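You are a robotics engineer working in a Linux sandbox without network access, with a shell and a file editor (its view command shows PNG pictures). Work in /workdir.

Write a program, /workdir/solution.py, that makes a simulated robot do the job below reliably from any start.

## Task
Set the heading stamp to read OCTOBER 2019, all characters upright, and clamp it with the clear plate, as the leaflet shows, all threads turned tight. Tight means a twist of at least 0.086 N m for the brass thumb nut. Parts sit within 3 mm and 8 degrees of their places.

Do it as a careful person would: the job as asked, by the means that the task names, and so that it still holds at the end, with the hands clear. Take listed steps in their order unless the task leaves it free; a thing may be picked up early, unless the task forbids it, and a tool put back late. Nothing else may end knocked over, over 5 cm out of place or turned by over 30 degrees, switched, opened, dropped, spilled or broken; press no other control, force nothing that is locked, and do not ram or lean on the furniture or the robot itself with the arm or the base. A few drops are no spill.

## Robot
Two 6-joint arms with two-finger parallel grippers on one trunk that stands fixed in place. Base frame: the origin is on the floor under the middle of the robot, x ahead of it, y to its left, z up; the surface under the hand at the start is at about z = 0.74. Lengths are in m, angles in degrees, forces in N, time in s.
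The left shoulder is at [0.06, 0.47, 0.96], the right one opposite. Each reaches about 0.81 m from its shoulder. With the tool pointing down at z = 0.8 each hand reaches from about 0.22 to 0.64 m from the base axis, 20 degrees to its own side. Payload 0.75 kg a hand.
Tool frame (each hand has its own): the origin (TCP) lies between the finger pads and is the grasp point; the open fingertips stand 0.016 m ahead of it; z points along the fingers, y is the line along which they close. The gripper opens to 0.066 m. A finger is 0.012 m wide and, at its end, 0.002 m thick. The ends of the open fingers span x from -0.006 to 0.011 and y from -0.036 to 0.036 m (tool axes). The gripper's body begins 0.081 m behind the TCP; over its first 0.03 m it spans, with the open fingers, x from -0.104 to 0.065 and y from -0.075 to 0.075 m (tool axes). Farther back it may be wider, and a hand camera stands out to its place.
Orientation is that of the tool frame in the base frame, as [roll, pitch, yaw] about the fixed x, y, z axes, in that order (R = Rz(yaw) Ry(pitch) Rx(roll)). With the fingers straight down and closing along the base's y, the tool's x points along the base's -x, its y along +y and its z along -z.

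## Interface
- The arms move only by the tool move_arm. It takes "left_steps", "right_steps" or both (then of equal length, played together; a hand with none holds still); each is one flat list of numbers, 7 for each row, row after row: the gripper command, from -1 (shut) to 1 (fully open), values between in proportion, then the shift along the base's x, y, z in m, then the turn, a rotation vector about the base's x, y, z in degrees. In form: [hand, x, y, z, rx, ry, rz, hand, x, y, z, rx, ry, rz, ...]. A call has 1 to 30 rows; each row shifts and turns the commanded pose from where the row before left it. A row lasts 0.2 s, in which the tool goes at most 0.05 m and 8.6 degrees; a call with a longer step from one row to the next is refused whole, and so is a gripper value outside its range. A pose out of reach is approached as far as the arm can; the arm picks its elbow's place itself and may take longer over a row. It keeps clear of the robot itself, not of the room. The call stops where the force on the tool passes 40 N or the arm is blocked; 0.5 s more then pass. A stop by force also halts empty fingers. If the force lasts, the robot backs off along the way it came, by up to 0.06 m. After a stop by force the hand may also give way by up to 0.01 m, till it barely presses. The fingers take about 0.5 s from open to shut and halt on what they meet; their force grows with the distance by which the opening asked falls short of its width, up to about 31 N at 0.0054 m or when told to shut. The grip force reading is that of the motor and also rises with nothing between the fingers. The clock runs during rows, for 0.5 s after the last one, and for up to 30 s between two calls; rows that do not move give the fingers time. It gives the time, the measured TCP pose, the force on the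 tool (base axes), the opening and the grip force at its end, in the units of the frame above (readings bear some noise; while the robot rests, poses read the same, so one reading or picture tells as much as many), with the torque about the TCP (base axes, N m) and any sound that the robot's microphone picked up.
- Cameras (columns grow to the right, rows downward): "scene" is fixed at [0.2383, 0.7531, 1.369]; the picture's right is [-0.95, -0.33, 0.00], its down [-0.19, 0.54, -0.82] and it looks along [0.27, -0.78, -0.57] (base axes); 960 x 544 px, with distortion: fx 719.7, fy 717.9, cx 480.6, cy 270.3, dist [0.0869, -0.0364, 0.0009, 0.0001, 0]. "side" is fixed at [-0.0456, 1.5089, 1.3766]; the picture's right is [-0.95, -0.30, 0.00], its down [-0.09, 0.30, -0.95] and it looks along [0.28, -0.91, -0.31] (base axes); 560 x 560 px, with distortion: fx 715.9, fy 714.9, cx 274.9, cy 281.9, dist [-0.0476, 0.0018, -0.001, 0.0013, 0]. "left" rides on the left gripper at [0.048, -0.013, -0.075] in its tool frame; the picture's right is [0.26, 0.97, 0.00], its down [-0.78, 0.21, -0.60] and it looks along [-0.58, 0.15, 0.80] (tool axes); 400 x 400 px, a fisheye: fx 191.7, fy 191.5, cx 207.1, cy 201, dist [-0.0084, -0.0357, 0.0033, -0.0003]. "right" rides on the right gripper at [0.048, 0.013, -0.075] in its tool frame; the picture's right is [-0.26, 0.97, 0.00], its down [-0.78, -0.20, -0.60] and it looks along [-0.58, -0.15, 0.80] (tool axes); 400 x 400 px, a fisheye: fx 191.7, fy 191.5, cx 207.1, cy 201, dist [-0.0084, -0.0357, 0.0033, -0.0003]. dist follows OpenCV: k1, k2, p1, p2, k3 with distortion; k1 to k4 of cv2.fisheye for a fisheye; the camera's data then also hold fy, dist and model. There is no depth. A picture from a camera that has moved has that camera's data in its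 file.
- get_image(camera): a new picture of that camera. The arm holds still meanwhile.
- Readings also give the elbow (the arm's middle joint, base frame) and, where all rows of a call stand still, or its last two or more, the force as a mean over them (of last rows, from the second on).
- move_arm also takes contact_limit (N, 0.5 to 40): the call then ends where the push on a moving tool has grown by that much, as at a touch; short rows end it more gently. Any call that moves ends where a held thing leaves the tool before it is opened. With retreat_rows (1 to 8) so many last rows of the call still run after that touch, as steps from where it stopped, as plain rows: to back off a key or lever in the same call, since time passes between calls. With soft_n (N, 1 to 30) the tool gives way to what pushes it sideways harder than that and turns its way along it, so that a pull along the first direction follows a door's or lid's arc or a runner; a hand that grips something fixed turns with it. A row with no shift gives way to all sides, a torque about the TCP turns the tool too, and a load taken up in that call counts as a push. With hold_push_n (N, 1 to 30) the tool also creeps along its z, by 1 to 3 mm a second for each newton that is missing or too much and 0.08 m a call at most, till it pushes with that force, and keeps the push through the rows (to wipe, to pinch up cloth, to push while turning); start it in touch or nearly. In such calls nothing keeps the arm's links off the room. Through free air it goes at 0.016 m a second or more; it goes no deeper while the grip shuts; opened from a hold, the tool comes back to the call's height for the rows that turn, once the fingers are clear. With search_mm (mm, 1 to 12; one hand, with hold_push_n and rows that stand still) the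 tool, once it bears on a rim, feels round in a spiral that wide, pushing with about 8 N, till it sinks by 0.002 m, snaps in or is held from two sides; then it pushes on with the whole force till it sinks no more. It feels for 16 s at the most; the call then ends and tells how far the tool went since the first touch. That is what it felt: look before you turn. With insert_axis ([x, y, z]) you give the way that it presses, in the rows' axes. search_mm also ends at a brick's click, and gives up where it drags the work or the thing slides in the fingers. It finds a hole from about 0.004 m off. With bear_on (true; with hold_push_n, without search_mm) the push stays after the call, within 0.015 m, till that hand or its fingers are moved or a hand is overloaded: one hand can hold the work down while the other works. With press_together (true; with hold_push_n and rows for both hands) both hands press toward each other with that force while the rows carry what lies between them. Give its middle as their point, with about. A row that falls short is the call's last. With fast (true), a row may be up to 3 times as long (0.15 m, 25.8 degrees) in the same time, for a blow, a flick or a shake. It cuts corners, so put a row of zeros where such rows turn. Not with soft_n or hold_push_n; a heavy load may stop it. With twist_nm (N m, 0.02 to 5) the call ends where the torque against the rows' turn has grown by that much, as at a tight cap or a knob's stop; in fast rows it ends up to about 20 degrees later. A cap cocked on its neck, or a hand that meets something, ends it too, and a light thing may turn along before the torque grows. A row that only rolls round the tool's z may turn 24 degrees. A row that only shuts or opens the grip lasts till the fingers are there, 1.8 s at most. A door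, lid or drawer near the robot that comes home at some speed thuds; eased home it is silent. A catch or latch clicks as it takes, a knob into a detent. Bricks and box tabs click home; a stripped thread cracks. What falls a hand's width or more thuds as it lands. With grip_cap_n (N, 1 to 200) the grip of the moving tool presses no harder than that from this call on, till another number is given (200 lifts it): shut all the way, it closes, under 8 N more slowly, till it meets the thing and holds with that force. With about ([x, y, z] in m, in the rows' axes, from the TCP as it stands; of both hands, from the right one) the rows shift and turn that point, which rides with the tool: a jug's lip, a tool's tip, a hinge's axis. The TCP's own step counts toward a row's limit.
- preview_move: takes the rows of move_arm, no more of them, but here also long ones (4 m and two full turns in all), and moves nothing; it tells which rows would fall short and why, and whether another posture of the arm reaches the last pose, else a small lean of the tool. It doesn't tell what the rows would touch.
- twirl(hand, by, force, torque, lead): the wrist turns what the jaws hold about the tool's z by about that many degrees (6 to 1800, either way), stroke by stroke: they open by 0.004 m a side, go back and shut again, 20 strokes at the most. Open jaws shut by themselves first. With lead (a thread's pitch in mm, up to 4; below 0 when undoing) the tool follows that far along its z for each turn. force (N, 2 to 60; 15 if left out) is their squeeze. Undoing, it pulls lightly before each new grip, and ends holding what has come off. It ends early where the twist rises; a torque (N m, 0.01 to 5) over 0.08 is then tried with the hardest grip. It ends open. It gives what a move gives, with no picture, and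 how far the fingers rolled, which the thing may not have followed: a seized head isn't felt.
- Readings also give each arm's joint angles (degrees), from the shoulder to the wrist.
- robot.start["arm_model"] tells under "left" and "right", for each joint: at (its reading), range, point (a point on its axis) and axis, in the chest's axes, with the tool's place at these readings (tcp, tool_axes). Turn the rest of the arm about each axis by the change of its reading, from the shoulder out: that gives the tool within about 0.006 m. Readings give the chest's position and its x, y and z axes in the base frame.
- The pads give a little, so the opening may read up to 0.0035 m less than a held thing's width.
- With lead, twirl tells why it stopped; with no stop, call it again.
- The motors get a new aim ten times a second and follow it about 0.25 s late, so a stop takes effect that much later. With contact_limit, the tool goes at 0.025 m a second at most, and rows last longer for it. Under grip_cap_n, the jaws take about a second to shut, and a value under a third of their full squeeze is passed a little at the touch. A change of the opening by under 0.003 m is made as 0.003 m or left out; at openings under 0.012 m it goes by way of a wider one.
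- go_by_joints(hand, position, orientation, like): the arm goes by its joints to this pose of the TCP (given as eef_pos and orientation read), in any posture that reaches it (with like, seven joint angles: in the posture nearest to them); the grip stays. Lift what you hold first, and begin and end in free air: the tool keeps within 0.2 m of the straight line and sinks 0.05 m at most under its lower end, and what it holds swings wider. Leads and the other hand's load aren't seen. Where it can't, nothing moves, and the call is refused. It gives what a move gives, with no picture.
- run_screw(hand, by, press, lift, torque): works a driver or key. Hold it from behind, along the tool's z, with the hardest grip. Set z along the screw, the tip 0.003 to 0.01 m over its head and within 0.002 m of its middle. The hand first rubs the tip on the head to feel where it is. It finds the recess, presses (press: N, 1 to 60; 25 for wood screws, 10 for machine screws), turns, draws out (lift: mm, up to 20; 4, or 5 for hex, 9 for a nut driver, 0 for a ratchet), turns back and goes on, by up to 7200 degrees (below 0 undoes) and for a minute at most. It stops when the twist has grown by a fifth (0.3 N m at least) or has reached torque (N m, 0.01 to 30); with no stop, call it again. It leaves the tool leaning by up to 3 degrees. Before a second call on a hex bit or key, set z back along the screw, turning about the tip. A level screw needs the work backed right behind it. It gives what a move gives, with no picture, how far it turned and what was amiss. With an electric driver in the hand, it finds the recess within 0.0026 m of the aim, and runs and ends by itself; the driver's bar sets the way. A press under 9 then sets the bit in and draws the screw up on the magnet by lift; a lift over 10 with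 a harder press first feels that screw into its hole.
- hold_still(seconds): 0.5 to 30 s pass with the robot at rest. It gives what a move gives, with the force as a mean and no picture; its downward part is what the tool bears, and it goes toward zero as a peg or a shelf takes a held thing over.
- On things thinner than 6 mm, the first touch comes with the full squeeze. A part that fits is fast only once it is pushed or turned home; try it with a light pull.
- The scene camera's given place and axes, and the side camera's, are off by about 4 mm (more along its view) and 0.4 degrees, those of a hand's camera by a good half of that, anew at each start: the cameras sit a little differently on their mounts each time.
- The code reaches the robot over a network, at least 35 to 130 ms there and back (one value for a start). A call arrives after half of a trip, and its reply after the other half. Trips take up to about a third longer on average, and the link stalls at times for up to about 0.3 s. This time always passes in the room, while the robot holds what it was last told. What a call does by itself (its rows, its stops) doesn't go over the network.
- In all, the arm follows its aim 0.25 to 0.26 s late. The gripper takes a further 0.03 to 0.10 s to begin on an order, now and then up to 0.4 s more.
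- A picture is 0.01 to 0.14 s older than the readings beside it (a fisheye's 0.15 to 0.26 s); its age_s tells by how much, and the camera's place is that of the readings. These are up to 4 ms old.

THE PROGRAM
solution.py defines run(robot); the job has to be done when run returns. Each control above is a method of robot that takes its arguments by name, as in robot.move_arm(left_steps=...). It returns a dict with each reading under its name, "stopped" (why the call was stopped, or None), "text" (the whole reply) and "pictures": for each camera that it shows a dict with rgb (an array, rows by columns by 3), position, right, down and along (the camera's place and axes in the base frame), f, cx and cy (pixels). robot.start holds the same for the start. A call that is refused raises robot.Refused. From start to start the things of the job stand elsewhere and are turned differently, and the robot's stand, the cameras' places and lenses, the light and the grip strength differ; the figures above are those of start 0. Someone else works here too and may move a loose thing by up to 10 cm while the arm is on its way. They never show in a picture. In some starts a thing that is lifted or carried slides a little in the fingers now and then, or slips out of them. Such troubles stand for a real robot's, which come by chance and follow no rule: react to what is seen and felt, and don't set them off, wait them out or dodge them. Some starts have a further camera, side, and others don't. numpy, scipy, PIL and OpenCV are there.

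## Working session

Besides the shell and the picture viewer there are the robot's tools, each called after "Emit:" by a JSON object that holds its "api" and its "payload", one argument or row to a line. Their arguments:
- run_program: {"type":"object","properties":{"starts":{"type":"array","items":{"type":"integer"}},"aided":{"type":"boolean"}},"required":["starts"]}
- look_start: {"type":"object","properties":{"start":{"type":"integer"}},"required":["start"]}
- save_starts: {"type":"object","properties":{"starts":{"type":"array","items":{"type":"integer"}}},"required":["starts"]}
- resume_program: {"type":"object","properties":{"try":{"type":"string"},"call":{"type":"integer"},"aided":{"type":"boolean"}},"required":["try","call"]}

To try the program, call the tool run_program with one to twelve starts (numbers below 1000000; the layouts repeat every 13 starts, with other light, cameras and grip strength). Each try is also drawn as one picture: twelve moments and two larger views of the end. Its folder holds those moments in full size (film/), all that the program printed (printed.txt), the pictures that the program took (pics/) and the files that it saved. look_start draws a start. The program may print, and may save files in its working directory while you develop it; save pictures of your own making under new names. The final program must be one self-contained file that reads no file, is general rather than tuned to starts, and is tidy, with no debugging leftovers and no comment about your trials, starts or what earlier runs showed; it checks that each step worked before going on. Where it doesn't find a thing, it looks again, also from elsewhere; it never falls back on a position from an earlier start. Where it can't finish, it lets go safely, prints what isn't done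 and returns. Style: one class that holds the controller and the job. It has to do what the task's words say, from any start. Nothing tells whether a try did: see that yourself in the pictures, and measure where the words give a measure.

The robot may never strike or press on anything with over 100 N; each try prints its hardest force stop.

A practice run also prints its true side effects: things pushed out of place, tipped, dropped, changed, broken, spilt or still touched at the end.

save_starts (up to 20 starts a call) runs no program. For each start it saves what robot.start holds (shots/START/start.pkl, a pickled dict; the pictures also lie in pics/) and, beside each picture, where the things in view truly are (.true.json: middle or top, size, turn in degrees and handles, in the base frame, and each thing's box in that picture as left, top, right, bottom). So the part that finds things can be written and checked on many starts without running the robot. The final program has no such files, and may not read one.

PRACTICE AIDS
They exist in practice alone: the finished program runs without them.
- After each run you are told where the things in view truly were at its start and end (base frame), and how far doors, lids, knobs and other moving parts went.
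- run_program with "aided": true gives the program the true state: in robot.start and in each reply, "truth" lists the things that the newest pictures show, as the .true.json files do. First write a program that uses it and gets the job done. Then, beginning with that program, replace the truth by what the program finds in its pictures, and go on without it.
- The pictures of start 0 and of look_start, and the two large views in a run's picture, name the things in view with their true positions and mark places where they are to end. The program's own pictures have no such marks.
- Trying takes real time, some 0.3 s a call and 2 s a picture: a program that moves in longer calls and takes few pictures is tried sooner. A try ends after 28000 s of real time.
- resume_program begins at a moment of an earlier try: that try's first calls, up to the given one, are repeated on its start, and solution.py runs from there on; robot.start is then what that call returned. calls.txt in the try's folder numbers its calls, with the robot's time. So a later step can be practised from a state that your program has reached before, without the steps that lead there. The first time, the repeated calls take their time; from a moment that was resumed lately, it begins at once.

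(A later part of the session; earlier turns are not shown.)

```bash
cd /workdir && cat src/d_calibrate.py src/e_hand.py src/m_motion.py
```

```text
# ---------------------------------------------------------------- calibration

MODEL_SPREAD = np.r_[deg([0.8, 0.5, 0.5, 2.5, 2, 3]), 0.004, 0.0015, 0.0012, [0.0007] * 3, [deg(0.4)] * 3]


def tool_at(arm, q, model=None):
    """Where the tool truly is. An arm's model holds joint offsets, a shift of its base and one of its camera."""
    model = arm.model if model is None else model
    return forward(arm.shoulder + model[6:9], q + model[:6])


def mount_of(arm, model=None):
    return inverse(arm.fingers.pose @ nudge((arm.model if model is None else model)[9:]))


def calibrate(arms, tracks, levels, level_spread):
    """Fits the arms' models so that all sightings of each label agree; gives the labels' poses.

    A track lists (shot, pose in the camera's axes) for a label that has not moved; levels are their heights.
    """
    shots = list({id(shot): shot for track in tracks for shot, _ in track}.values())
    number = {id(shot): k for k, shot in enumerate(shots)}
    label_of, shot_of = np.array([(k, number[id(shot)]) for k, track in enumerate(tracks) for shot, _ in track]).T
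    seen = np.array([label for track in tracks for _, label in track])
    distance, size = norm(seen[:, :3, 3]), len(MODEL_SPREAD)
    stiffness = [np.linalg.cholesky(arm.fingers.firmness).T for arm in arms]

    def cameras(arm, model):
        mount = mount_of(arm, model)
        return np.array([tool_at(arm, shot.q, model) @ mount if shot.arm is arm else 0 * mount for shot in shots])

    def misses(camera, labels):
        camera, labels = camera[shot_of], labels[label_of]
        local = np.einsum("nji,nj->ni", camera[:, :3, :3], labels[:, :3] - camera[:, :3, 3])
        turned = camera[:, :3, :3] @ seen[:, :3, :3]
        yaw = np.arctan2(turned[:, 1, 0] - turned[:, 0, 1], turned[:, 0, 0] + turned[:, 1, 1])
        return np.c_[(unit(local) - unit(seen[:, :3, 3])) / 0.0015, np.log(norm(local) / distance) / 0.04,
                     wrap(yaw - labels[:, 3], np.pi / 2) / (0.2 * distance)].ravel()

    def priors(models, labels):
        return np.r_[(models / MODEL_SPREAD).ravel(), (labels[:, 2] - levels) / level_spread,
                     np.ravel([rigid @ model[9:] for rigid, model in zip(stiffness, models)])]

    def split(x):
        return x[:size * len(arms)].reshape(-1, size), x[size * len(arms):].reshape(-1, 4)

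    firsts = [tool_at(shot.arm, shot.q) @ mount_of(shot.arm) @ label for (shot, label), *_ in tracks]
    x = np.r_[np.ravel([arm.model for arm in arms]),
              np.ravel([[*first[:2, 3], level, yaw_of(first)] for first, level in zip(firsts, levels)])]
    for tolerance in (20, 5, 2, 2):
        known = [cameras(arm, model) for arm, model in zip(arms, split(x)[0])]

        def errors(change):
            models, labels = split(x + change)
            camera = sum(cameras(arm, model) if moved.any() else same
                         for arm, model, moved, same in zip(arms, models, split(change)[0], known))
            return np.r_[misses(camera, labels), priors(models, labels)]

        error, step = errors(0 * x), 0 * x
        slopes = np.array([errors(1e-6 * axis) - error for axis in np.eye(len(x))]).T / 1e-6
        weights = np.ones(len(error))
        for _ in range(6):
            left = norm((error + slopes @ step)[:5 * len(seen)].reshape(-1, 5))
            weights[:5 * len(seen)] = np.repeat(1 / (1 + (left / tolerance) ** 2), 5)
            step = -np.linalg.solve(slopes.T @ (slopes * weights[:, None]) + np.eye(len(x)), slopes.T @ (weights * error))
        x = x + step
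    models, labels = split(x)
    for arm, model in zip(arms, models):
        arm.model = model
    return [standing(label, label[3], label[2]) for label in labels]


# ---------------------------------------------------------------- the hand and its grips

CAMERA_AT = np.array([0.048, 0.0, -0.075])
PAD = np.array([0.003, 0.0, 0.011])  # the point between the pads where things are held


def box_points(box, step):
    """Points on the faces of a box."""
    axes = [np.linspace(low, high, int((high - low) / step) + 2) for low, high in np.transpose(box)]
    points = np.stack(np.meshgrid(*axes), -1).reshape(-1, 3)
    return points[np.any((points == box[0]) | (points == box[1]), 1)]


HAND_BODY = np.vstack([box_points(np.array(box), 0.016) for box in (
    ((-0.035, -0.078, -0.115), (0.035, 0.078, -0.055)), ((0.03, -0.04, -0.11), (0.068, 0.04, -0.072)),
    ((-0.128, -0.035, -0.14), (-0.03, 0.035, -0.088)), ((-0.045, -0.045, -0.24), (0.045, 0.045, -0.14)))])
FRAME_BODY = box_points(np.array(BODIES["frame"][0]) + [[0, 0, 0.002], [0, 0, 0.01]], 0.008)


def hand_points(opening):
    back, across, out, side = np.meshgrid(np.r_[0:0.03:0.004, 0.035:0.07:0.008], np.linspace(0, 1, 4), (0, 1), (-1, 1))
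    x = TIP_X - 0.0051 - 0.33 * back + across * (0.0102 + 0.54 * back)
    fingers = np.stack([x, side * (opening / 2 + out * (0.002 + 0.41 * back)), TIP_Z - back], -1)
    return np.vstack([fingers.reshape(-1, 3), HAND_BODY])


def grip_at(point, heading, lean):
    """The tool's pose in a thing's axes when the pads hold it at this point."""
    axes = pointing(heading, lean)
    return pose(point - axes @ PAD, axes)


def final_grips(kind):
    """The grips in which a thing is mounted: a nut from straight above, the others also with the hand leaning."""
    if kind == "nut":
        return [grip_at(-0.005 * UP, heading, 0) for heading in deg(np.arange(0, 360, 30))]
    depth, first = (0.011, np.pi / 2) if kind == "plate" else (0.008, 0)
    return [grip_at(-depth * UP, first + turn, lean) for turn in (0, np.pi) for lean in deg(np.arange(0, 37, 4))]


def carrying_grips(thing):
    """(cost, grip) of the grips in which a thing can be brought to another place on the table.

    Grips that miss a peg's faces or take only its top cost more; they serve at the end of the reach.
    """
    headings, leans = deg(np.arange(0, 360, 7.5)), deg(np.r_[-30:0:10, 0:56:5])
    if is_lying(thing):
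        grips = [(0, grip_at([-0.0015, 0, -0.013], heading, deg(lean))) for heading, lean in ((0, 55), (np.pi, -40))]
        table = inverse(lying((0, 0), 0))
        grips += [(0.2, table @ grip_at((TABLE + 0.0095) * UP, heading, lean))
                  for heading in headings[::2] for lean in leans]
    else:
        depth = {"peg": 0.011, "nut": 0.006, "plate": 0.009}[thing.kind]
        grips = [(cost, grip_at(about(2, heading) @ point, heading, lean)) for heading in headings for lean in leans
                 for cost, point in [(0, -depth * UP)] + [(0.25, [-0.003, 0, -0.006])] * int(lean > deg(32))]
    return [(cost + 2 * askew(thing.kind, grip), grip) for cost, grip in grips]


def grip_width(kind, grip):
    return np.abs(grip[:3, 1]) @ np.ptp(BODIES["peg"][0], axis=0) if kind == "peg" else 2 * BODIES[kind][0][1][0]


def askew(kind, grip):
    """By what angle a grip misses a peg's faces."""
    return np.arccos(min(1, np.abs(grip[:3, 1]).max())) * (kind == "peg")


def lean_of(tool):
    return np.arccos(np.clip(-tool[2, 2], -1, 1))


def drawn_back(tool, distance):
    return tool @ pose([0, 0, -distance])


def raised(place, height):
    return shifted(place, height * UP)


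# ---------------------------------------------------------------- the robot at work

WORDS = "OCTOBER2019"
SAFE_LEVEL = TABLE + STUD_HEIGHT + 0.012
RUN_UP = deg([0.8, 2, -1.5, -2, -2, 2])  # joint travel before an exact move
STILL = np.zeros(6)
ANY_SIDE = (0, 0.9, -0.9, 2.5, -2.5)  # turns of the wrist for a look
EASY_REACH = 0.582  # from a shoulder, with the fingers straight down
STROKE, SHORT_STROKE, THREAD, LEAD_IN = deg(300), deg(45), 0.001, 0.003
SEATED, TIGHT = 0.06, 0.095  # twists at which a stroke ends
SEAT = STUD_HEIGHT - LEDGE - PEG_HEIGHT - SHEET  # how deep a nut goes onto its stud
RUN_DOWN = 2 * np.pi * ((SEAT - LEAD_IN) / THREAD - 0.3)  # both nuts go this far first, lest one lever the plate up


class Setback(Exception):
    """A step has not worked."""


class StampSetter:
    """Drives the two arms and does the job."""

    def __init__(self, robot):
        self.robot, self.reply = robot, None
        self.stand = make_thing("stand", np.eye(4), [((-0.3, -0.7, 0), (0.165, 0.7, 0.84))])
        self.things, self.frame, self.old_tracks, self.lost_at, self.sweeps = [], None, [], None, 0
        self.mounted, self.proofread, self.tries = [], False, collections.Counter()
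        self.arms = [SimpleNamespace(
            name=hand, shoulder=robot.start["arm_model"][hand]["point"][1] + np.round(robot.start["chest position"], 3),
            model=np.zeros(len(MODEL_SPREAD)), fingers=None, opening=FULL_OPENING,
            held=None, grip=None, parked=False, in_step=False) for hand in HANDS]
        self.take_readings(robot.start)
        for arm in self.arms:
            arm.command, arm.sag = arm.q, USUAL_SAG

    # ------------------------------------------------------------ moving

    def take_readings(self, reply):
        for arm in self.arms:
            axes = Rotation.from_euler("xyz", reply[arm.name + "_orientation"], degrees=True).as_matrix()
            arm.q = backward(arm.shoulder, pose(reply[arm.name + "_eef_pos"], axes))[0]
            arm.width = reply[arm.name + "_gripper_width"]
        self.reply = reply
        return reply

    @staticmethod
    def tool(arm):
        return tool_at(arm, arm.q)

    @staticmethod
    def joints_for(arm, tool):
        return backward(arm.shoulder + arm.model[6:9], tool)[0] - arm.model[:6]

    @staticmethod
    def reaches(arm, tool, spare=0.0):
        q, distance = backward(arm.shoulder + arm.model[6:9], tool)
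        return distance < WRIST_REACH - spare and np.all((JOINT_LOW < q - arm.model[:6]) & (q - arm.model[:6] < JOINT_HIGH))

    def clearance(self, tools, points, but=()):
        """How near points that ride on the tool come to the things around; below zero if they meet the table."""
        points = np.vstack([apply(tool, points) for tool in tools])
        if points[:, 2].min() < TABLE:
            return points[:, 2].min() - TABLE
        low = points[points[:, 2] < SAFE_LEVEL + 0.02]
        gaps = [0.03]
        for thing in self.things + [self.stand]:
            near = points if thing.kind in ("leaflet", "stand") else low[norm(low[:, :2] - thing.pose[:2, 3]) < 0.15]
            if len(near) and thing not in but:
                gaps.append(distance_to(thing, near).min())
        return min(gaps)

    @staticmethod
    def load_points(arm):
        """The hand and what it holds, in the tool's axes."""
        if arm.held is None:
            return hand_points(arm.opening)
        held = np.vstack([box_points(box, 0.02) for box in arm.held.boxes])
        return np.vstack([hand_points(arm.width), apply(inverse(arm.grip), held)])

    @staticmethod
    def grip_command(arm):
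        return float(np.clip(2 * arm.opening / FULL_OPENING - 1, -1, 1))

    def send(self, arm, rows, **options):
        """Runs rows on one arm; tells whether they were stopped, which leaves its command unknown."""
        steps = [float(value) for row in rows for value in (self.grip_command(arm), *row)]
        arm.parked = False
        if self.take_readings(self.robot.move_arm(**{arm.name + "_steps": steps}, **options))["stopped"]:
            arm.command, arm.in_step = arm.q, False
        return bool(self.reply["stopped"])

    def get_in_step(self, arm):
        """Tells the arm a whole pose, so that the command which the rows add to is known exactly."""
        arm.sag = np.clip(arm.sag, USUAL_SAG - deg(0.5), USUAL_SAG + deg(0.5))
        tool = forward(arm.shoulder, arm.q + arm.sag)
        try:
            self.take_readings(self.robot.go_by_joints(
                hand=arm.name, position=tool[:3, 3].tolist(), like=list(self.reply[arm.name + "_joint angles"]),
                orientation=Rotation.from_matrix(tool[:3, :3]).as_euler("xyz", degrees=True).tolist()))
        except self.robot.Refused:
            print("   no sync")  #DBG
            return
        arm.command, arm.in_step = backward(arm.shoulder, tool)[0], not self.reply["stopped"]

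    @staticmethod
    def rows_to(arm, command):
        before, after = forward(arm.shoulder, arm.command), forward(arm.shoulder, command)
        shift, turn = after[:3, 3] - before[:3, 3], spin_of(after[:3, :3] @ before[:3, :3].T)
        count = int(max(norm(shift) / 0.045, norm(turn) / deg(8.4))) + 1
        arm.command = command
        return [np.r_[shift, np.degrees(turn)] / count] * count

    def follow(self, arm, path, rest=0, free=False, **options):
        """Runs through joint readings; each joint is aimed ahead by its sag and by what its friction swallows.

        After a move through free air, the friction's share is known and gives the sag anew;
        an unusual sag means that the arm's own command has drifted from the one noted here.
        """
        anchor, lead = arm.q, np.clip(arm.command - arm.sag - arm.q, -STICKING_LEAD, STICKING_LEAD)
        run, rows = np.zeros(6), []
        for q in path:
            step = q - anchor
            moves, sign = np.abs(step) > deg(0.07), np.sign(step)
            lead = np.where(moves, sign * np.clip(sign * lead, SLIDING_LEAD, STICKING_LEAD), lead)
            run = np.where(moves, np.where(run * step > 0, run, 0) + step, run)
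            anchor = np.where(moves, q, anchor)
            rows += self.rows_to(arm, q + lead + arm.sag)
        rows += [STILL] * rest
        for first in range(0, len(rows), 30):
            if self.send(arm, rows[first:first + 30], **options):
                raise Setback(f"the {arm.name} arm has stopped: {self.reply['stopped']}")
        if free:
            lead = np.where(np.abs(run) > 0.7 * np.abs(RUN_UP), np.sign(run) * SLIDING_LEAD, lead)
            arm.sag = np.clip(arm.command - arm.q - lead, -MOST_SAG, MOST_SAG)
            arm.in_step &= np.abs(arm.sag - USUAL_SAG).max() < deg(1.3)

    def line(self, arm, q_from, goal, stride):
        """Joint readings along a straight line; the wrist turns the way its joints allow."""
        q_to, start = self.joints_for(arm, goal), tool_at(arm, q_from)
        turn = max(np.abs(q_to - q_from)[3:].max(), norm(spin_of(goal[:3, :3] @ start[:3, :3].T)))
        count = int(max(norm(goal[:3, 3] - start[:3, 3]) / stride, turn / deg(7.5))) + 1
        path = []
        for share in np.arange(1, count + 1) / count:
            q = q_from + share * (q_to - q_from)
            tool = pose(start[:3, 3] + share * (goal[:3, 3] - start[:3, 3]), tool_at(arm, q)[:3, :3])
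            straight = self.joints_for(arm, tool)
            path.append(straight if self.reaches(arm, tool, -0.003) and abs(straight[5] - q[5]) < 1 else q)
        return path

    def path_through(self, arm, goals, stride=0.04, start=None):
        path = [arm.q if start is None else start]
        for goal in goals:
            path += self.line(arm, path[-1], goal, stride)
        return path[1:]

    def move(self, arm, *goals, stride=0.04, **options):
        self.follow(arm, self.path_through(arm, goals, stride), **options)

    def above(self, arm, tool, level, points):
        """A pose within reach over the tool's in which no point of the hand lies under the level."""
        tool = shifted(tool, UP * max(0, level - apply(tool, points)[:, 2].min()))
        while not self.reaches(arm, tool, -0.003) and norm(tool[:2, 3] - arm.shoulder[:2]) > 0.5:
            tool = shifted(tool, 0.002 * unit((arm.shoulder - tool[:3, 3]) * [1, 1, 0]))
        return tool

    def travel(self, arm, goal, rest=0):
        """Up, across on a way that is clear, and down; the other arm makes room first."""
        for other in self.arms:
            if other is not arm and not other.parked:
                self.park(other)
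        self.cross(arm, goal, rest)

    def cross(self, arm, goal, rest=0):
        points, routes = self.load_points(arm), []
        if not arm.in_step:
            self.move(arm, self.above(arm, self.tool(arm), SAFE_LEVEL, points), stride=0.02)
            self.get_in_step(arm)
        for inward, rise in itertools.product((0, 0.07, 0.15), (0, 0.04, 0.1)):
            ends = [self.above(arm, tool, SAFE_LEVEL + rise, points) for tool in (self.tool(arm), goal)]
            pulled = [shifted(end, inward * unit((arm.shoulder - end[:3, 3]) * [1, 1, 0])) for end in ends if inward]
            lift = self.path_through(arm, ends[:1], 0.02)
            across = self.path_through(arm, pulled + ends[1:], start=lift[-1])
            tools = [tool_at(arm, q) for q in across]
            lowest = min(apply(tool, points)[:, 2].min() for tool in tools) - SAFE_LEVEL + 0.018
            routes.append((min(self.clearance(tools[:-1] or tools, points), lowest), lift + across))
            if routes[-1][0] > 0.01:
                break
        path = max(routes, key=lambda route: route[0])[1]
        down = self.path_through(arm, [goal], 0.02, path[-1])
        self.follow(arm, path + path[-1:] * (len(down) > 1) + down, rest, free=True)

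    def park(self, arm):
        self.cross(arm, pose([0.33, 0.95 * arm.shoulder[1], 0.98], pointing(0)))
        arm.parked = True

    def glide(self, arm, gate, *goals, rest=1, back=drawn_back):
        """Comes in to the gate, and without a halt on to the goals.

        Joints at rest break loose in jumps, so all of them take a run-up.
        A glide to the gate alone makes the next one exact.
        """
        q = self.joints_for(arm, gate)
        run = q - self.joints_for(arm, back(gate, 0.025))
        run = np.where(np.abs(run) > deg(0.2), np.sign(run), np.sign(RUN_UP)) * np.maximum(np.abs(run), np.abs(RUN_UP))
        path = [q - run * share for share in (1, 1, 0.8, 0.6, 0.4, 0.2, 0)]
        self.follow(arm, path + self.path_through(arm, goals, 0.005, q), rest, free=not goals)

    def hover(self, arm, tool, back=drawn_back):
        self.travel(arm, back(tool, 0.02))
        self.glide(arm, tool, rest=3, back=back)

    def feel_down(self, arm, force, width):
        """Lets the held thing feel round for its hole and pushes it in."""
        self.send(arm, [STILL] * 3, hold_push_n=force, search_mm=width, insert_axis=[0, 0, -1])
        arm.command, arm.in_step = arm.q, False

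    def set_opening(self, arm, opening):
        arm.opening = opening
        self.send(arm, [STILL])
```

```bash
cd /workdir && cat src/n_world.py
```

```text
    # ------------------------------------------------------------ looking

    def look_pose(self, arm, target, distance, turns, slant=0.0):
        """A tool pose from which the hand camera looks down on the target, clear of the fingers."""
        options, points = [], self.load_points(arm)
        for lean, turn in itertools.product(deg(np.arange(0, 56, 5)), turns):
            axes = pointing(bearing(target - arm.shoulder), lean) @ about(0, slant) @ about(2, turn)
            sight = axes @ unit(np.array([-0.18, 0, 1]))
            tool = pose(target - sight * distance - axes @ CAMERA_AT, axes)
            if self.reaches(arm, tool):
                options.append((np.arccos(-sight[2]) + 0.1 * abs(turn), tool))
        for _, tool in sorted(options, key=lambda option: option[0]):
            if self.clearance([tool], points) > 0.012:
                return tool
        return None

    def nearest_arm(self, point):
        return min(self.arms, key=lambda arm: norm(arm.shoulder[:2] - point[:2]))

    def shoot(self, arm):
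        view = make_view(self.robot.get_image(camera=arm.name)["pictures"][arm.name])
        if arm.fingers:
            hide_hand(view, mount_of(arm), arm.width)
        if arm.held:
            hide(view, apply(inverse(arm.grip @ mount_of(arm)), corners_of(arm.held.boxes[0] + [[-0.0025], [0.0025]])), 1)
        return SimpleNamespace(arm=arm, q=arm.q, view=view)

    def shoot_from(self, arm, tool):
        arm.opening = FULL_OPENING if arm.held is None else 0.0
        self.travel(arm, tool, rest=3)
        return self.shoot(arm)

    def shoot_at(self, arm, point, distance, turns, slant=0.0):
        for farther in (0, 0.03, 0.06):
            tool = self.look_pose(arm, point, distance + farther, turns, slant)
            if tool is not None:
                return self.shoot_from(arm, tool)
        return None

    @staticmethod
    def camera(shot):
        return tool_at(shot.arm, shot.q) @ mount_of(shot.arm)

    def sweep(self):
        """Takes pictures of the whole table, each time from other places."""
        offset, self.sweeps = (0, 0.05, -0.05)[self.sweeps % 3], self.sweeps + 1
        for arm, ys in zip(self.arms, ((0.33, 0.18, 0.03), (-0.47, -0.32, -0.17, -0.02))):
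            for row, y in enumerate(ys):
                for k, x in enumerate((0.3, 0.42, 0.54, 0.65)[::1 - 2 * (row % 2)]):
                    target = np.array([x - offset / 2, y + offset, TABLE + 0.03])
                    tool = self.look_pose(arm, target, 0.19, [0.45 * ((row + k) % 3 - 1)])
                    if tool is not None:
                        yield self.shoot_from(arm, tool)

    def fit_fingers(self, shots):
        """Finds where each camera sits on its hand from the open fingers, which stay put in all its pictures."""
        for arm in self.arms:
            own = [shot for shot in shots if shot.arm is arm]
            view = SimpleNamespace(**vars(own[0].view))
            view.rgb = np.float32(np.percentile([shot.view.rgb for shot in own], 70, axis=0))
            told = inverse(view.pose) @ forward(arm.shoulder, own[0].q)
            arm.fingers = fit_outline(view, told, finger_marks(), dark_edge, [0.004] * 6, (9, 5, 3, 2))
            for shot in own:
                hide_hand(shot.view, mount_of(arm), FULL_OPENING)

    def survey(self):
        """Finds all things and, from the labels, how the arms differ from their readings."""
        shots = list(self.sweep())
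        self.fit_fingers(shots)
        labels = [(shot, readings) for shot in shots for readings in find_labels(shot.view, self.camera(shot))]
        labels.sort(key=lambda label: norm(label[1][0].pose[:3, 3]))
        for shot, readings in labels:
            self.note_label(shot, readings, 0.04)
        self.recalibrate(0.003)
        self.things = find_furniture([(shot.view, self.camera(shot)) for shot in shots])
        for shot, readings in labels:
            self.note_label(shot, readings)
        self.recalibrate()
        self.frame_by_edges(shots, anywhere=True)
        for shot in shots:
            self.note_loose(shot)

    def recalibrate(self, level_spread=0.0003):
        pegs = [peg for peg in self.things if peg.sightings and self.pocket_of(peg) is None]
        tracks = self.old_tracks + [(peg.pose[2, 3], peg.sightings) for peg in pegs]
        if tracks:
            places = calibrate(self.arms, [[(shot, readings[0].pose) for shot, readings in track] for _, track in tracks],
                               np.array([level for level, _ in tracks]), level_spread)
            for peg, place in zip(pegs, places[len(self.old_tracks):]):
                peg.pose[:2, 3] = place[:2, 3]

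    def forget(self, thing):
        """Takes a thing out of the picture of the table; what was seen of it still serves the calibration."""
        if len(thing.sightings) > 1 and self.pocket_of(thing) is None:
            self.old_tracks.append((thing.pose[2, 3], thing.sightings))
        thing.sightings = []
        self.things = [other for other in self.things if other is not thing]

    def note_label(self, shot, readings, same_glyph_within=0.012):
        camera, label = self.camera(shot), readings[0]
        seen = camera @ label.pose
        racked = any(distance_to(rack, [*seen[:2, 3], TABLE + 0.01]) < 0 for rack in self.things if rack.kind == "rack")
        framed = self.frame is not None and distance_to(self.frame, [*seen[:2, 3], TABLE + 0.01]) < 0
        level = TABLE + PEG_HEIGHT + RACK_FLOOR * racked + LEDGE * framed
        place = standing(on_level(camera, label.pose[:3, 3], level), yaw_of(seen), level)
        near = [(gap, peg) for peg in self.things if peg.glyph and (gap := norm(peg.pose[:2, 3] - place[:2, 3]))
                < (same_glyph_within if peg.glyph == label.glyph else 0.012)]
        gap, peg = min(near, key=lambda item: item[0]) if near else (0, None)
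        distance = norm(label.pose[:3, 3])
        if peg is None:
            peg = make_thing("peg", place, votes={})
        elif distance < 0.16 and same_glyph_within < 0.02 and (
                gap > 0.004 or abs(wrap(yaw_of(place) - yaw_of(peg.pose), np.pi / 2)) > deg(8)):
            self.forget(peg)
            peg = make_thing("peg", place, votes={})
        if peg not in self.things:
            self.things.append(peg)
        peg.sightings = peg.sightings + [(shot, readings)]
        self.vote(peg, camera, readings, place if distance < max(0.16, peg.distance) else peg.pose)
        peg.distance, peg.shot = min(distance, peg.distance), shot

    @staticmethod
    def vote(peg, camera, readings, place):
        """Adds a picture's say on a peg's glyph and on which way is up; votes count quarter turns from its pose."""
        def quarters(yaw):
            return round((yaw - yaw_of(peg.pose)) / (np.pi / 2)) % 4

        weight = (0.15 / norm(readings[0].pose[:3, 3])) ** 5
        for key, score in {(reading.glyph, quarters(yaw_of(camera @ reading.pose))): reading.score
                           for reading in readings[::-1]}.items():
            peg.votes[key] = peg.votes.get(key, 0) + weight * max(0, score - readings[0].score + 0.1)
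        peg.glyph, turn = max(peg.votes, key=peg.votes.get)
        peg.votes = {(glyph, (quarter - turn) % 4): vote for (glyph, quarter), vote in peg.votes.items()}
        peg.pose = place @ pose([0, 0, 0], about(2, (turn - quarters(yaw_of(place))) * np.pi / 2))

    def note_loose(self, shot):
        camera = self.camera(shot)
        known = [thing for thing in self.things if thing.glyph or thing.kind in ("rack", "leaflet", "frame")]
        for found in find_loose(shot.view, camera, known):
            found.distance, found.shot = norm(found.pose[:3, 3] - camera[:3, 3]) + 0.1 * (not found.sure), shot
            same = [thing for thing in self.things if thing.kind == found.kind and not thing.glyph
                    and norm(middle_of(thing) - middle_of(found)) < (0.05 if found.kind == "plate" else 0.014)]
            if not same:
                self.things.append(found)
            elif found.distance < max(0.18, same[0].distance):
                vars(same[0]).update(vars(found))
            else:
                same[0].shot = shot

    def note(self, shot):
        """Brings what is known of the table up to date with a picture."""
        labels = find_labels(shot.view, self.camera(shot))
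        self.frame_by_labels(shot, labels)
        for readings in labels:
            self.note_label(shot, readings)
        self.note_loose(shot)
        return shot

    def look(self, arm):
        return self.note(self.shoot(arm))

    def look_at(self, arm, point, distance=0.14, turns=ANY_SIDE):
        shot = self.shoot_at(arm, point, distance, turns)
        return shot and self.note(shot)

    def confirm(self, thing):
        """Takes a close look at a thing, if need be from several sides; forgets it if it is not there."""
        point = middle_of(thing) if is_lying(thing) else thing.pose[:3, 3]
        for turns in (ANY_SIDE, (1.6, 2.6), (-1.6, -2.6)):
            shot = self.look_at(self.nearest_arm(point), point, turns=turns)
            if thing not in self.things:
                return False
            if shot and thing.shot is shot and thing.sure:
                return True
        self.forget(thing)
        self.lost_at = point
        return False

    # ------------------------------------------------------------ the frame

    def pocket_pose(self, k):
        return self.frame.pose @ pose(POCKETS[k] + (PEG_HEIGHT + LEDGE) * UP)

    def pocket_of(self, thing):
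        if self.frame is None or not thing.glyph:
            return None
        gaps = norm((apply(self.frame.pose, POCKETS) - thing.pose[:3, 3])[:, :2])
        return int(np.argmin(gaps)) if gaps.min() < 0.007 else None

    def is_set(self, peg):
        k = self.pocket_of(peg)
        return k is not None and peg.glyph == WORDS[k] and abs(wrap(yaw_of(peg.pose) - yaw_of(self.frame.pose))) < deg(10)

    def riders(self):
        """The things that move along with the frame."""
        return [thing for thing in self.things if thing is not self.frame and thing.kind in ("peg", "plate", "nut")
                and np.all(np.abs(apply(inverse(self.frame.pose), thing.pose[:3, 3])[:2]) < [0.098, 0.033])]

    def put_frame(self, place):
        if self.frame is None:
            self.frame = make_thing("frame", place)
            self.things.append(self.frame)
        print("   frame", np.round((inverse(self.frame.pose) @ place)[:2, 3] * 1e3, 1), round(np.degrees(wrap(yaw_of(place) - yaw_of(self.frame.pose))), 2))  #DBG
        for thing in self.riders():
            thing.pose = place @ inverse(self.frame.pose) @ thing.pose
        self.frame.pose = place

    def frame_by_labels(self, shot, labels):
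        """Corrects the frame's pose from the pegs set in it; tells whether enough of them show."""
        camera, filled = self.camera(shot), [self.pocket_of(peg) for peg in self.things if self.is_set(peg)]
        pairs = [(POCKETS[k], on_level(camera, label.pose[:3, 3], TABLE + LEDGE + PEG_HEIGHT), yaw_of(camera @ label.pose))
                 for label, *_ in labels for k in filled if WORDS[k] == label.glyph]
        agreeing = [[(pocket, seen) for pocket, seen, _ in pairs
                     if norm(about(2, yaw) @ (pocket - start) - (seen - at)) < 0.005] for start, at, yaw in pairs]
        if max(map(len, agreeing), default=0) < 3:
            return False
        pockets, seen = np.array(max(agreeing, key=len)).transpose(1, 0, 2)
        spokes = [(points - points.mean(0))[:, :2] @ [1, 1j] for points in (pockets @ self.frame.pose[:3, :3].T, seen)]
        turn = np.vdot(*spokes)
        yaw = yaw_of(self.frame.pose) + np.angle(turn + 0.004 * (abs(np.angle(turn)) < deg(1.2)))
        self.put_frame(standing(seen.mean(0) - about(2, yaw) @ pockets.mean(0), yaw))
        return True

    def frame_by_edges(self, shots, anywhere=False):
        """Takes the frame's pose from the best fit of its edges; it takes a better fit to believe that it has moved."""
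        fits = []
        for shot in shots:
            camera = self.camera(shot)
            guesses = ([self.frame.pose] if self.frame else []) + (frame_guesses(shot.view, camera) if anywhere else [])
            if guesses:
                fit = best_frame_fit(without(shot.view, camera, [peg for peg in self.things if peg.glyph]), camera, guesses)
                stayed = self.frame and norm(apply(fit.pose, POCKETS) - apply(self.frame.pose, POCKETS)).max() < 0.006
                if (fit.hits > 40 and fit.score > 0.45) if stayed else (fit.hits > 130 and fit.score > 0.64):
                    fits.append(fit)
        if fits:
            self.put_frame(max(fits, key=merit).pose)
        return bool(fits)

    def check_frame(self, shot, anywhere=False):
        """Corrects the frame's pose from a picture; tells whether it shows there."""
        by_labels = self.frame_by_labels(shot, find_labels(shot.view, self.camera(shot)))
        if by_labels and self.mounted:
            return True
        return self.frame_by_edges([shot], anywhere and not by_labels) or by_labels

    def view_frame(self, arm):
        """Looks at the whole frame from above, if need be all over the table; gives the picture."""
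        for distance, turns in ((0.17, (0, 0.9, -0.9)), (0.24, (1.6, -1.6)), (0.3, (0, 0.9, -0.9))):
            shot = self.shoot_at(arm, raised(self.frame.pose, 0.03)[:3, 3], distance, turns)
            if shot and self.check_frame(shot, anywhere=True):
                return shot
        return self.look_for_frame()

    def look_for_frame(self):
        for shot in self.sweep():
            if self.check_frame(shot, anywhere=True):
                return shot
        raise Setback("the frame can't be found")

    def hover_over_frame(self, arm, goal):
        """Hovers at goal(), which goes with the frame, and makes sure of the frame from there; gives the picture."""
        for _ in range(4):
            tool = goal()
            if not self.reaches(arm, tool, -0.003):
                raise Setback("the frame has moved out of reach")
            self.hover(arm, tool, raised)
            shot = self.shoot(arm)
            if not self.check_frame(shot):
                self.view_frame(arm)
                if norm(goal() - tool).max() < 0.02:
                    self.hover(arm, goal(), raised)
                    return self.shoot(arm)
            elif norm(goal()[:3, 3] - tool[:3, 3]) < 0.005:
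                return shot
        raise Setback("the frame doesn't stay put")
```

```bash
cd /workdir && cat src/o_skills.py
```

```text
    # ------------------------------------------------------------ planning

    def strain(self, arm, tool):
        """How awkward a pose is for an arm: by the hand's lean, by stretch and by roll; infinite out of reach."""
        if not (self.reaches(arm, tool) and self.reaches(arm, raised(tool, 0.04), -0.003)):
            return np.inf
        q, reach = backward(arm.shoulder, tool)
        return lean_of(tool) + 15 * max(0, reach - 0.575) + 0.02 * abs(q[5])

    @staticmethod
    def swept(thing, place, grip):
        """Points that the open hand passes on the last of its way to a grip."""
        points = hand_points(grip_width(thing.kind, grip) + 0.01)
        return np.vstack([apply(drawn_back(place @ grip, distance), points) for distance in (0, 0.015, 0.04)])

    def room_for(self, arm, thing, place, grip, but=()):
        """How clear the open hand keeps of other things on its way to this grip, or None if it can't get there."""
        if lean_of(place @ grip) > deg(58) or not self.reaches(arm, place @ grip):
            return None
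        gap = self.clearance([np.eye(4)], self.swept(thing, place, grip), [thing, *but])
        return gap if gap > -0.0015 else None

    def ways_to_take(self, thing, options=None, but=()):
        """(cost, arm, grip) of those options in which a thing can be taken where it is, the best first."""
        options = options or [(cost, arm, grip) for cost, grip in carrying_grips(thing) for arm in self.arms]
        ways = [(cost + self.strain(arm, thing.pose @ grip) + 150 * max(0, 0.006 - gap), arm, grip)
                for cost, arm, grip in options if (gap := self.room_for(arm, thing, thing.pose, grip, but)) is not None]
        return sorted((way for way in ways if way[0] < np.inf), key=lambda way: way[0])

    def ways_to_mount(self, kind, goals):
        """(cost, arm, grip) of the easier ways to bring a kind of thing to one of the goals."""
        ways = [(min(self.strain(arm, goal @ grip) for goal in goals), arm, grip)
                for arm in self.arms for grip in final_grips(kind)]
        best = min(way[0] for way in ways)
        if best == np.inf:
            raise Setback(f"the place of the {kind} is out of reach")
        return sorted((way for way in ways if way[0] < best + 0.25), key=lambda way: way[0])

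    def free_spots(self, thing, near):
        """Places on the table with room all round for a thing, those nearest to a point first."""
        spots = flat_grid(0.16, 0.42, 0.02).reshape(-1, 3) + [0.38, 0, TABLE + 0.005]
        others = [other for other in self.things if other is not thing]
        room = np.min([distance_to(other, spots) for other in others] + [spots[:, 0] - NEAR_EDGE + 0.015], 0)
        spots = spots[room > (0.045 if thing.kind == "plate" else 0.035)]
        return spots[np.argsort(norm(spots[:, :2] - near[:2]))]

    def fits_in(self, thing, place, gap):
        body = np.vstack([box_points(box, 0.02) for box in thing.boxes])
        return self.clearance([raised(place, 0.001)], body, [thing]) > gap and apply(place, body)[:, 0].min() > NEAR_EDGE

    def place_for(self, arm, thing, grip, put, spots, useful):
        """The first pose on these spots in which an arm can set a thing down, and which is useful."""
        lean = lean_of(put(np.zeros(3), 0) @ grip)
        spots = spots[norm(spots[:, :2] - arm.shoulder[:2]) < WRIST_REACH - 0.012 + WRIST_TO_TCP * np.sin(lean)]
        for spot, yaw in itertools.product(spots[:200 * (lean < deg(58))], deg(np.arange(0, 360, 30))):
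            place = put(spot, yaw)
            if (self.reaches(arm, place @ grip, 0.012) and abs(self.joints_for(arm, place @ grip)[3]) < 0.7 and useful(place)
                    and (self.room_for(arm, thing, place, grip) or 0) > 0.008 and self.fits_in(thing, place, 0.012)):
                return place
        return None

    def stopover(self, thing, near, useful):
        """An arm, a grip and a useful place on the table to bring a thing to, or None.

        A peg on its side that can't be stood up at once is laid where it can.
        """
        def can_stand_up(place):
            return any(self.reaches(arm, place @ grip, 0.04) and (self.room_for(arm, thing, place, grip) or 0) > 0.008
                       for arm in self.arms for grip in raising)

        spots, stand = self.free_spots(thing, near), functools.partial(upright, thing.kind)
        choices = [(stand, useful, self.ways_to_take(thing))]
        if is_lying(thing):
            raising = [grip for cost, grip in carrying_grips(thing) if cost < 0.1]
            ways = self.ways_to_take(thing, list(itertools.product([0], self.arms, raising)))
            choices = [(stand, useful, ways), (stand, lambda place: True, ways), (lying, can_stand_up, choices[0][2])]
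        for put, good, ways in choices:
            for _, arm, grip in ways[:10]:
                place = self.place_for(arm, thing, grip, put, spots, good)
                if place is not None:
                    return arm, grip, place
        return None

    def loose_parts(self):
        """The things that are yet to be mounted; nothing else may be moved."""
        return [thing for thing in self.things if thing not in self.mounted and (
            thing.kind in ("plate", "nut")
            or thing.kind == "peg" and (thing.glyph or "?") in WORDS + "?" and not self.is_set(thing))]

    def blockers(self, thing):
        """Loose parts that keep the hand from a thing; first those that block the easiest way."""
        parts, ways = [part for part in self.loose_parts() if part is not thing], []
        for cost, _, grip in self.ways_to_take(thing, but=parts):
            points = self.swept(thing, thing.pose, grip)
            blocking = [part for part in parts if distance_to(part, points).min() < 0.002]
            ways.append((cost + 0.5 * len(blocking), blocking))
        return list(dict.fromkeys(part for _, blocking in sorted(ways, key=lambda way: way[0]) for part in blocking))

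    # ------------------------------------------------------------ taking and setting down

    def take(self, arm, thing, grip):
        """Looks at a thing once more from just above, and grips it."""
        planned, hover = thing.pose.copy(), drawn_back(thing.pose @ grip, 0.04)
        oblique = lean_of(hover) > deg(21)
        if oblique and not self.confirm(thing):
            raise Setback(f"the {thing.kind} isn't where it was")
        arm.opening = FULL_OPENING
        self.hover(arm, hover)
        if not oblique and self.look(arm) is not thing.shot and not (thing in self.things and self.confirm(thing)):
            raise Setback(f"the {thing.kind} isn't where it was")
        period = np.pi if thing.kind == "plate" else 2 * np.pi
        turn = wrap(yaw_of(thing.pose @ inverse(planned)), period) * (thing.kind != "nut")
        thing.pose = pose(thing.pose[:3, 3], about(2, turn) @ planned[:3, :3])
        room = self.room_for(arm, thing, planned, grip)
        if norm(thing.pose[:3, 3] - planned[:3, 3]) > 0.008 or abs(turn) > deg(10) or room is None:
            raise Setback(f"things have moved around the {thing.kind}")
        if norm(self.tool(arm)[:3, 3] - hover[:3, 3]) > 0.01:
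            arm.opening = FULL_OPENING
            self.hover(arm, hover)
        tool, width = thing.pose @ grip, grip_width(thing.kind, grip)
        wide = arm.opening = width + float(np.clip(2 * room + 0.004, 0.009, 0.016))
        self.descend(arm, tool)
        self.set_opening(arm, 0.0)
        print("   took", arm.name, thing.kind, thing.glyph, "width", arm.width, "lean", round(np.degrees(lean_of(tool))), "room", round(room, 3))  #DBG
        if not 0.012 < arm.width < width + 0.002:
            self.let_go(arm, wide)
            thing.distance = 1.0
            raise Setback(f"the fingers have missed the {thing.kind}")
        self.forget(thing)
        arm.held, arm.grip = thing, self.squeezed(thing, grip, inverse(thing.pose) @ self.tool(arm))

    @staticmethod
    def squeezed(thing, planned, reached):
        """The grip once the pads have centred a thing and laid its faces to theirs."""
        off = inverse(planned) @ reached
        turn = spin_of(off[:3, :3]) * [0, 1, thing.kind == "plate"]
        return planned @ pose(PAD + (apply(off, PAD) - PAD) * [1, 0, 1], spin(turn)) @ pose(-PAD)

    def descend(self, arm, tool):
        """Brings the open fingers to their grip; a part of a near miss is allowed for at the next try."""
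        aim = tool
        for _ in range(3):
            self.glide(arm, drawn_back(aim, 0.018), aim)
            miss = apply(self.tool(arm), PAD) - apply(tool, PAD)
            print("   descended", np.round(miss * 1e3, 1))  #DBG
            if norm(miss * [1, 1, 0.8 if miss[2] > 0 else 1]) < 0.003:
                return
            aim = shifted(aim, -0.3 * miss * (norm(miss) < 0.006))
            self.move(arm, drawn_back(tool, 0.03), stride=0.008)
            self.glide(arm, drawn_back(aim, 0.018))
        raise Setback("the fingers don't get down to their grip")

    def let_go(self, arm, opening):
        self.set_opening(arm, opening)
        self.move(arm, drawn_back(self.tool(arm), 0.035), stride=0.008, rest=3)

    def release(self, arm, place):
        thing, arm.held = arm.held, None
        thing.pose, thing.distance = place, 1.0
        self.things.append(thing)
        self.let_go(arm, arm.width + 0.013)

    def set_down(self, arm, place):
        tool = place @ arm.grip
        self.travel(arm, raised(tool, 0.02))
        self.glide(arm, raised(tool, 0.008), back=raised)
        self.glide(arm, raised(tool, 0.008), raised(tool, -0.0015), back=raised)
        reached = self.tool(arm) @ inverse(arm.grip)
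        print("   set down", np.round(place[:2, 3], 3), np.round((reached[:3, 3] - place[:3, 3]) * 1e3, 1))  #DBG
        if arm.held.kind == "peg" and not arm.held.glyph and place[2, 2] > 0.5:
            arm.held.glyph, arm.held.votes = "?", {}
        self.release(arm, pose([*reached[:2, 3], place[2, 3]], place[:3, :3]))

    def carry(self, thing, arm, grip, place):
        """Brings a thing to another place on the table, after a look that this is free."""
        self.look_at(arm, np.r_[place[:2, 3], TABLE + 0.02], 0.17)
        if thing not in self.things or not self.fits_in(thing, place, 0.008):
            raise Setback(f"things have moved where the {thing.kind} is to go")
        self.take(arm, thing, grip)
        self.set_down(arm, place)
        if thing.glyph == "?" or is_lying(thing) or askew(thing.kind, grip) > 0.1:
            self.confirm(thing)

    def move_aside(self, parts, *away_from):
        """Takes the first of these parts that can be had, or one that blocks them, well away from some poses."""
        points = np.array(away_from)[:, :3, 3]
        for _ in range(2):
            for part in parts:
                plan = self.stopover(part, np.r_[0.3, points[0, 1], TABLE],
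                                     lambda place: norm(place[:3, 3] - points).min() > 0.19)
                if plan:
                    return self.carry(part, *plan)
            parts = [blocker for part in parts for blocker in self.blockers(part)]
        raise Setback("no way is free for the hand")

    def fetch(self, thing, goals):
        """Takes a thing in a grip in which it can be mounted and gives the arm, or brings it a step nearer to that."""
        def mountable(place):
            return any(self.reaches(arm, place @ grip, 0.01) and (self.room_for(arm, thing, place, grip) or 0) > 0.004
                       for _, arm, grip in mounts[:6])

        mounts = self.ways_to_mount(thing.kind, goals)
        for _, arm, grip in [] if is_lying(thing) else self.ways_to_take(thing, mounts)[:1]:
            self.take(arm, thing, grip)
            return arm
        if not is_lying(thing) or self.confirm(thing):
            plan = self.stopover(thing, goals[0][:3, 3], mountable)
            if plan:
                self.carry(thing, *plan)
            else:
                self.move_aside(self.blockers(thing), thing.pose)
        return None

    def empty_hand(self, arm):
        """After a setback: sets down what the hand still holds, or notes where it has lost it."""
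        thing, here = arm.held, self.tool(arm)[:3, 3]
        self.set_opening(arm, 0.0)
        if arm.width < 0.004:
            arm.held, self.lost_at = None, here
            return
        put = lying if thing.kind == "peg" and lean_of(arm.grip) > deg(58) else functools.partial(upright, thing.kind)
        place = self.place_for(arm, thing, arm.grip, put, self.free_spots(thing, here), lambda place: True)
        if place is None:
            raise Setback(f"there is no room to set the {thing.kind} down")
        self.set_down(arm, place)
        self.confirm(thing)

    def look_for(self, found):
        """Looks round where a thing was last missed, then all over the table, till found() gives something."""
        ring = [] if self.lost_at is None else [(0, 0), (-0.08, 0), (0, 0.09), (0.08, 0), (0, -0.09)]
        for shift in ring:
            point = np.r_[self.lost_at[:2] + shift, TABLE + 0.02]
            self.look_at(self.nearest_arm(point), point, 0.2)
            if found():
                return
        self.lost_at = None
        for shot in self.sweep():
            self.note(shot)
            if found():
                return
        raise Setback("a part can't be found")

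    # ------------------------------------------------------------ pegs

    def insert(self, arm, k):
        """Lowers the held peg till its rubber is in the pocket's mouth, and lets it feel its way from there."""
        def goal(height):
            return raised(self.pocket_pose(k), height - LEDGE) @ arm.grip

        def foot():
            return apply(inverse(self.frame.pose) @ self.tool(arm) @ inverse(arm.grip), -PEG_HEIGHT * UP) - POCKETS[k]

        gate, peg = PEG_HEIGHT + 0.007, arm.held
        for _ in range(2):
            self.hover_over_frame(arm, lambda: goal(gate + 0.003))
            self.glide(arm, goal(gate), goal(0.01), back=raised)
            print("   peck", k, round(np.degrees(lean_of(self.tool(arm)))), np.round(foot() * 1e3, 1), self.reply[arm.name + "_wrist_force"])  #DBG
            self.feel_down(arm, 8, 3)
            print("   search", np.round(foot() * 1e3, 1), (self.reply["stopped"] or "")[30:60])  #DBG
            if foot()[2] < 0.009:
                self.release(arm, self.pocket_pose(k))
                if self.look(arm) is not peg.shot and peg in self.things:
                    self.confirm(peg)
                return
        raise Setback("the peg won't go into its pocket")

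    def pegs_for(self, glyph):
        """The pegs that may show a glyph: those read so, then doubtful ones, then those on their sides."""
        def say(peg):
            return max([0] + [vote for key, vote in peg.votes.items() if key[0] == glyph]) / max([1e-9, *peg.votes.values()])

        loose = [peg for peg in self.things if peg.kind == "peg" and not self.is_set(peg)]
        read = [peg for peg in loose
                if peg.glyph == glyph or peg.glyph and (not peg.votes or say(peg) > 0.3 and peg.distance > 0.16)]
        return (sorted(read, key=lambda peg: (peg.glyph != glyph, -say(peg), norm(peg.pose[:3, 3] - self.frame.pose[:3, 3])))
                + sorted((peg for peg in loose if not peg.glyph), key=lambda peg: not peg.sure))

    def set_peg(self, k):
        wrong = [peg for peg in self.things if self.pocket_of(peg) == k]
        if wrong:
            if self.confirm(wrong[0]) and not self.is_set(wrong[0]):
                self.move_aside(wrong, wrong[0].pose)
            return
        if not self.pegs_for(WORDS[k]):
            self.look_for(lambda: self.pegs_for(WORDS[k]))
        peg = self.pegs_for(WORDS[k])[0]
        if peg.glyph not in (None, WORDS[k]):
            self.confirm(peg)
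        elif arm := self.fetch(peg, [self.pocket_pose(k)]):
            self.insert(arm, k)
            self.recalibrate()

    def read_words(self):
        """Reads all set pegs once more before the plate covers them."""
        middle = raised(self.frame.pose, PEG_HEIGHT)[:3, 3]
        shot = self.look_at(self.nearest_arm(middle), middle, 0.15)
        for peg in [peg for peg in self.things if self.is_set(peg) and peg.shot is not shot]:
            if peg.shot is not shot:
                self.confirm(peg)
        self.proofread = all(map(self.pocket_done, range(len(WORDS))))
```

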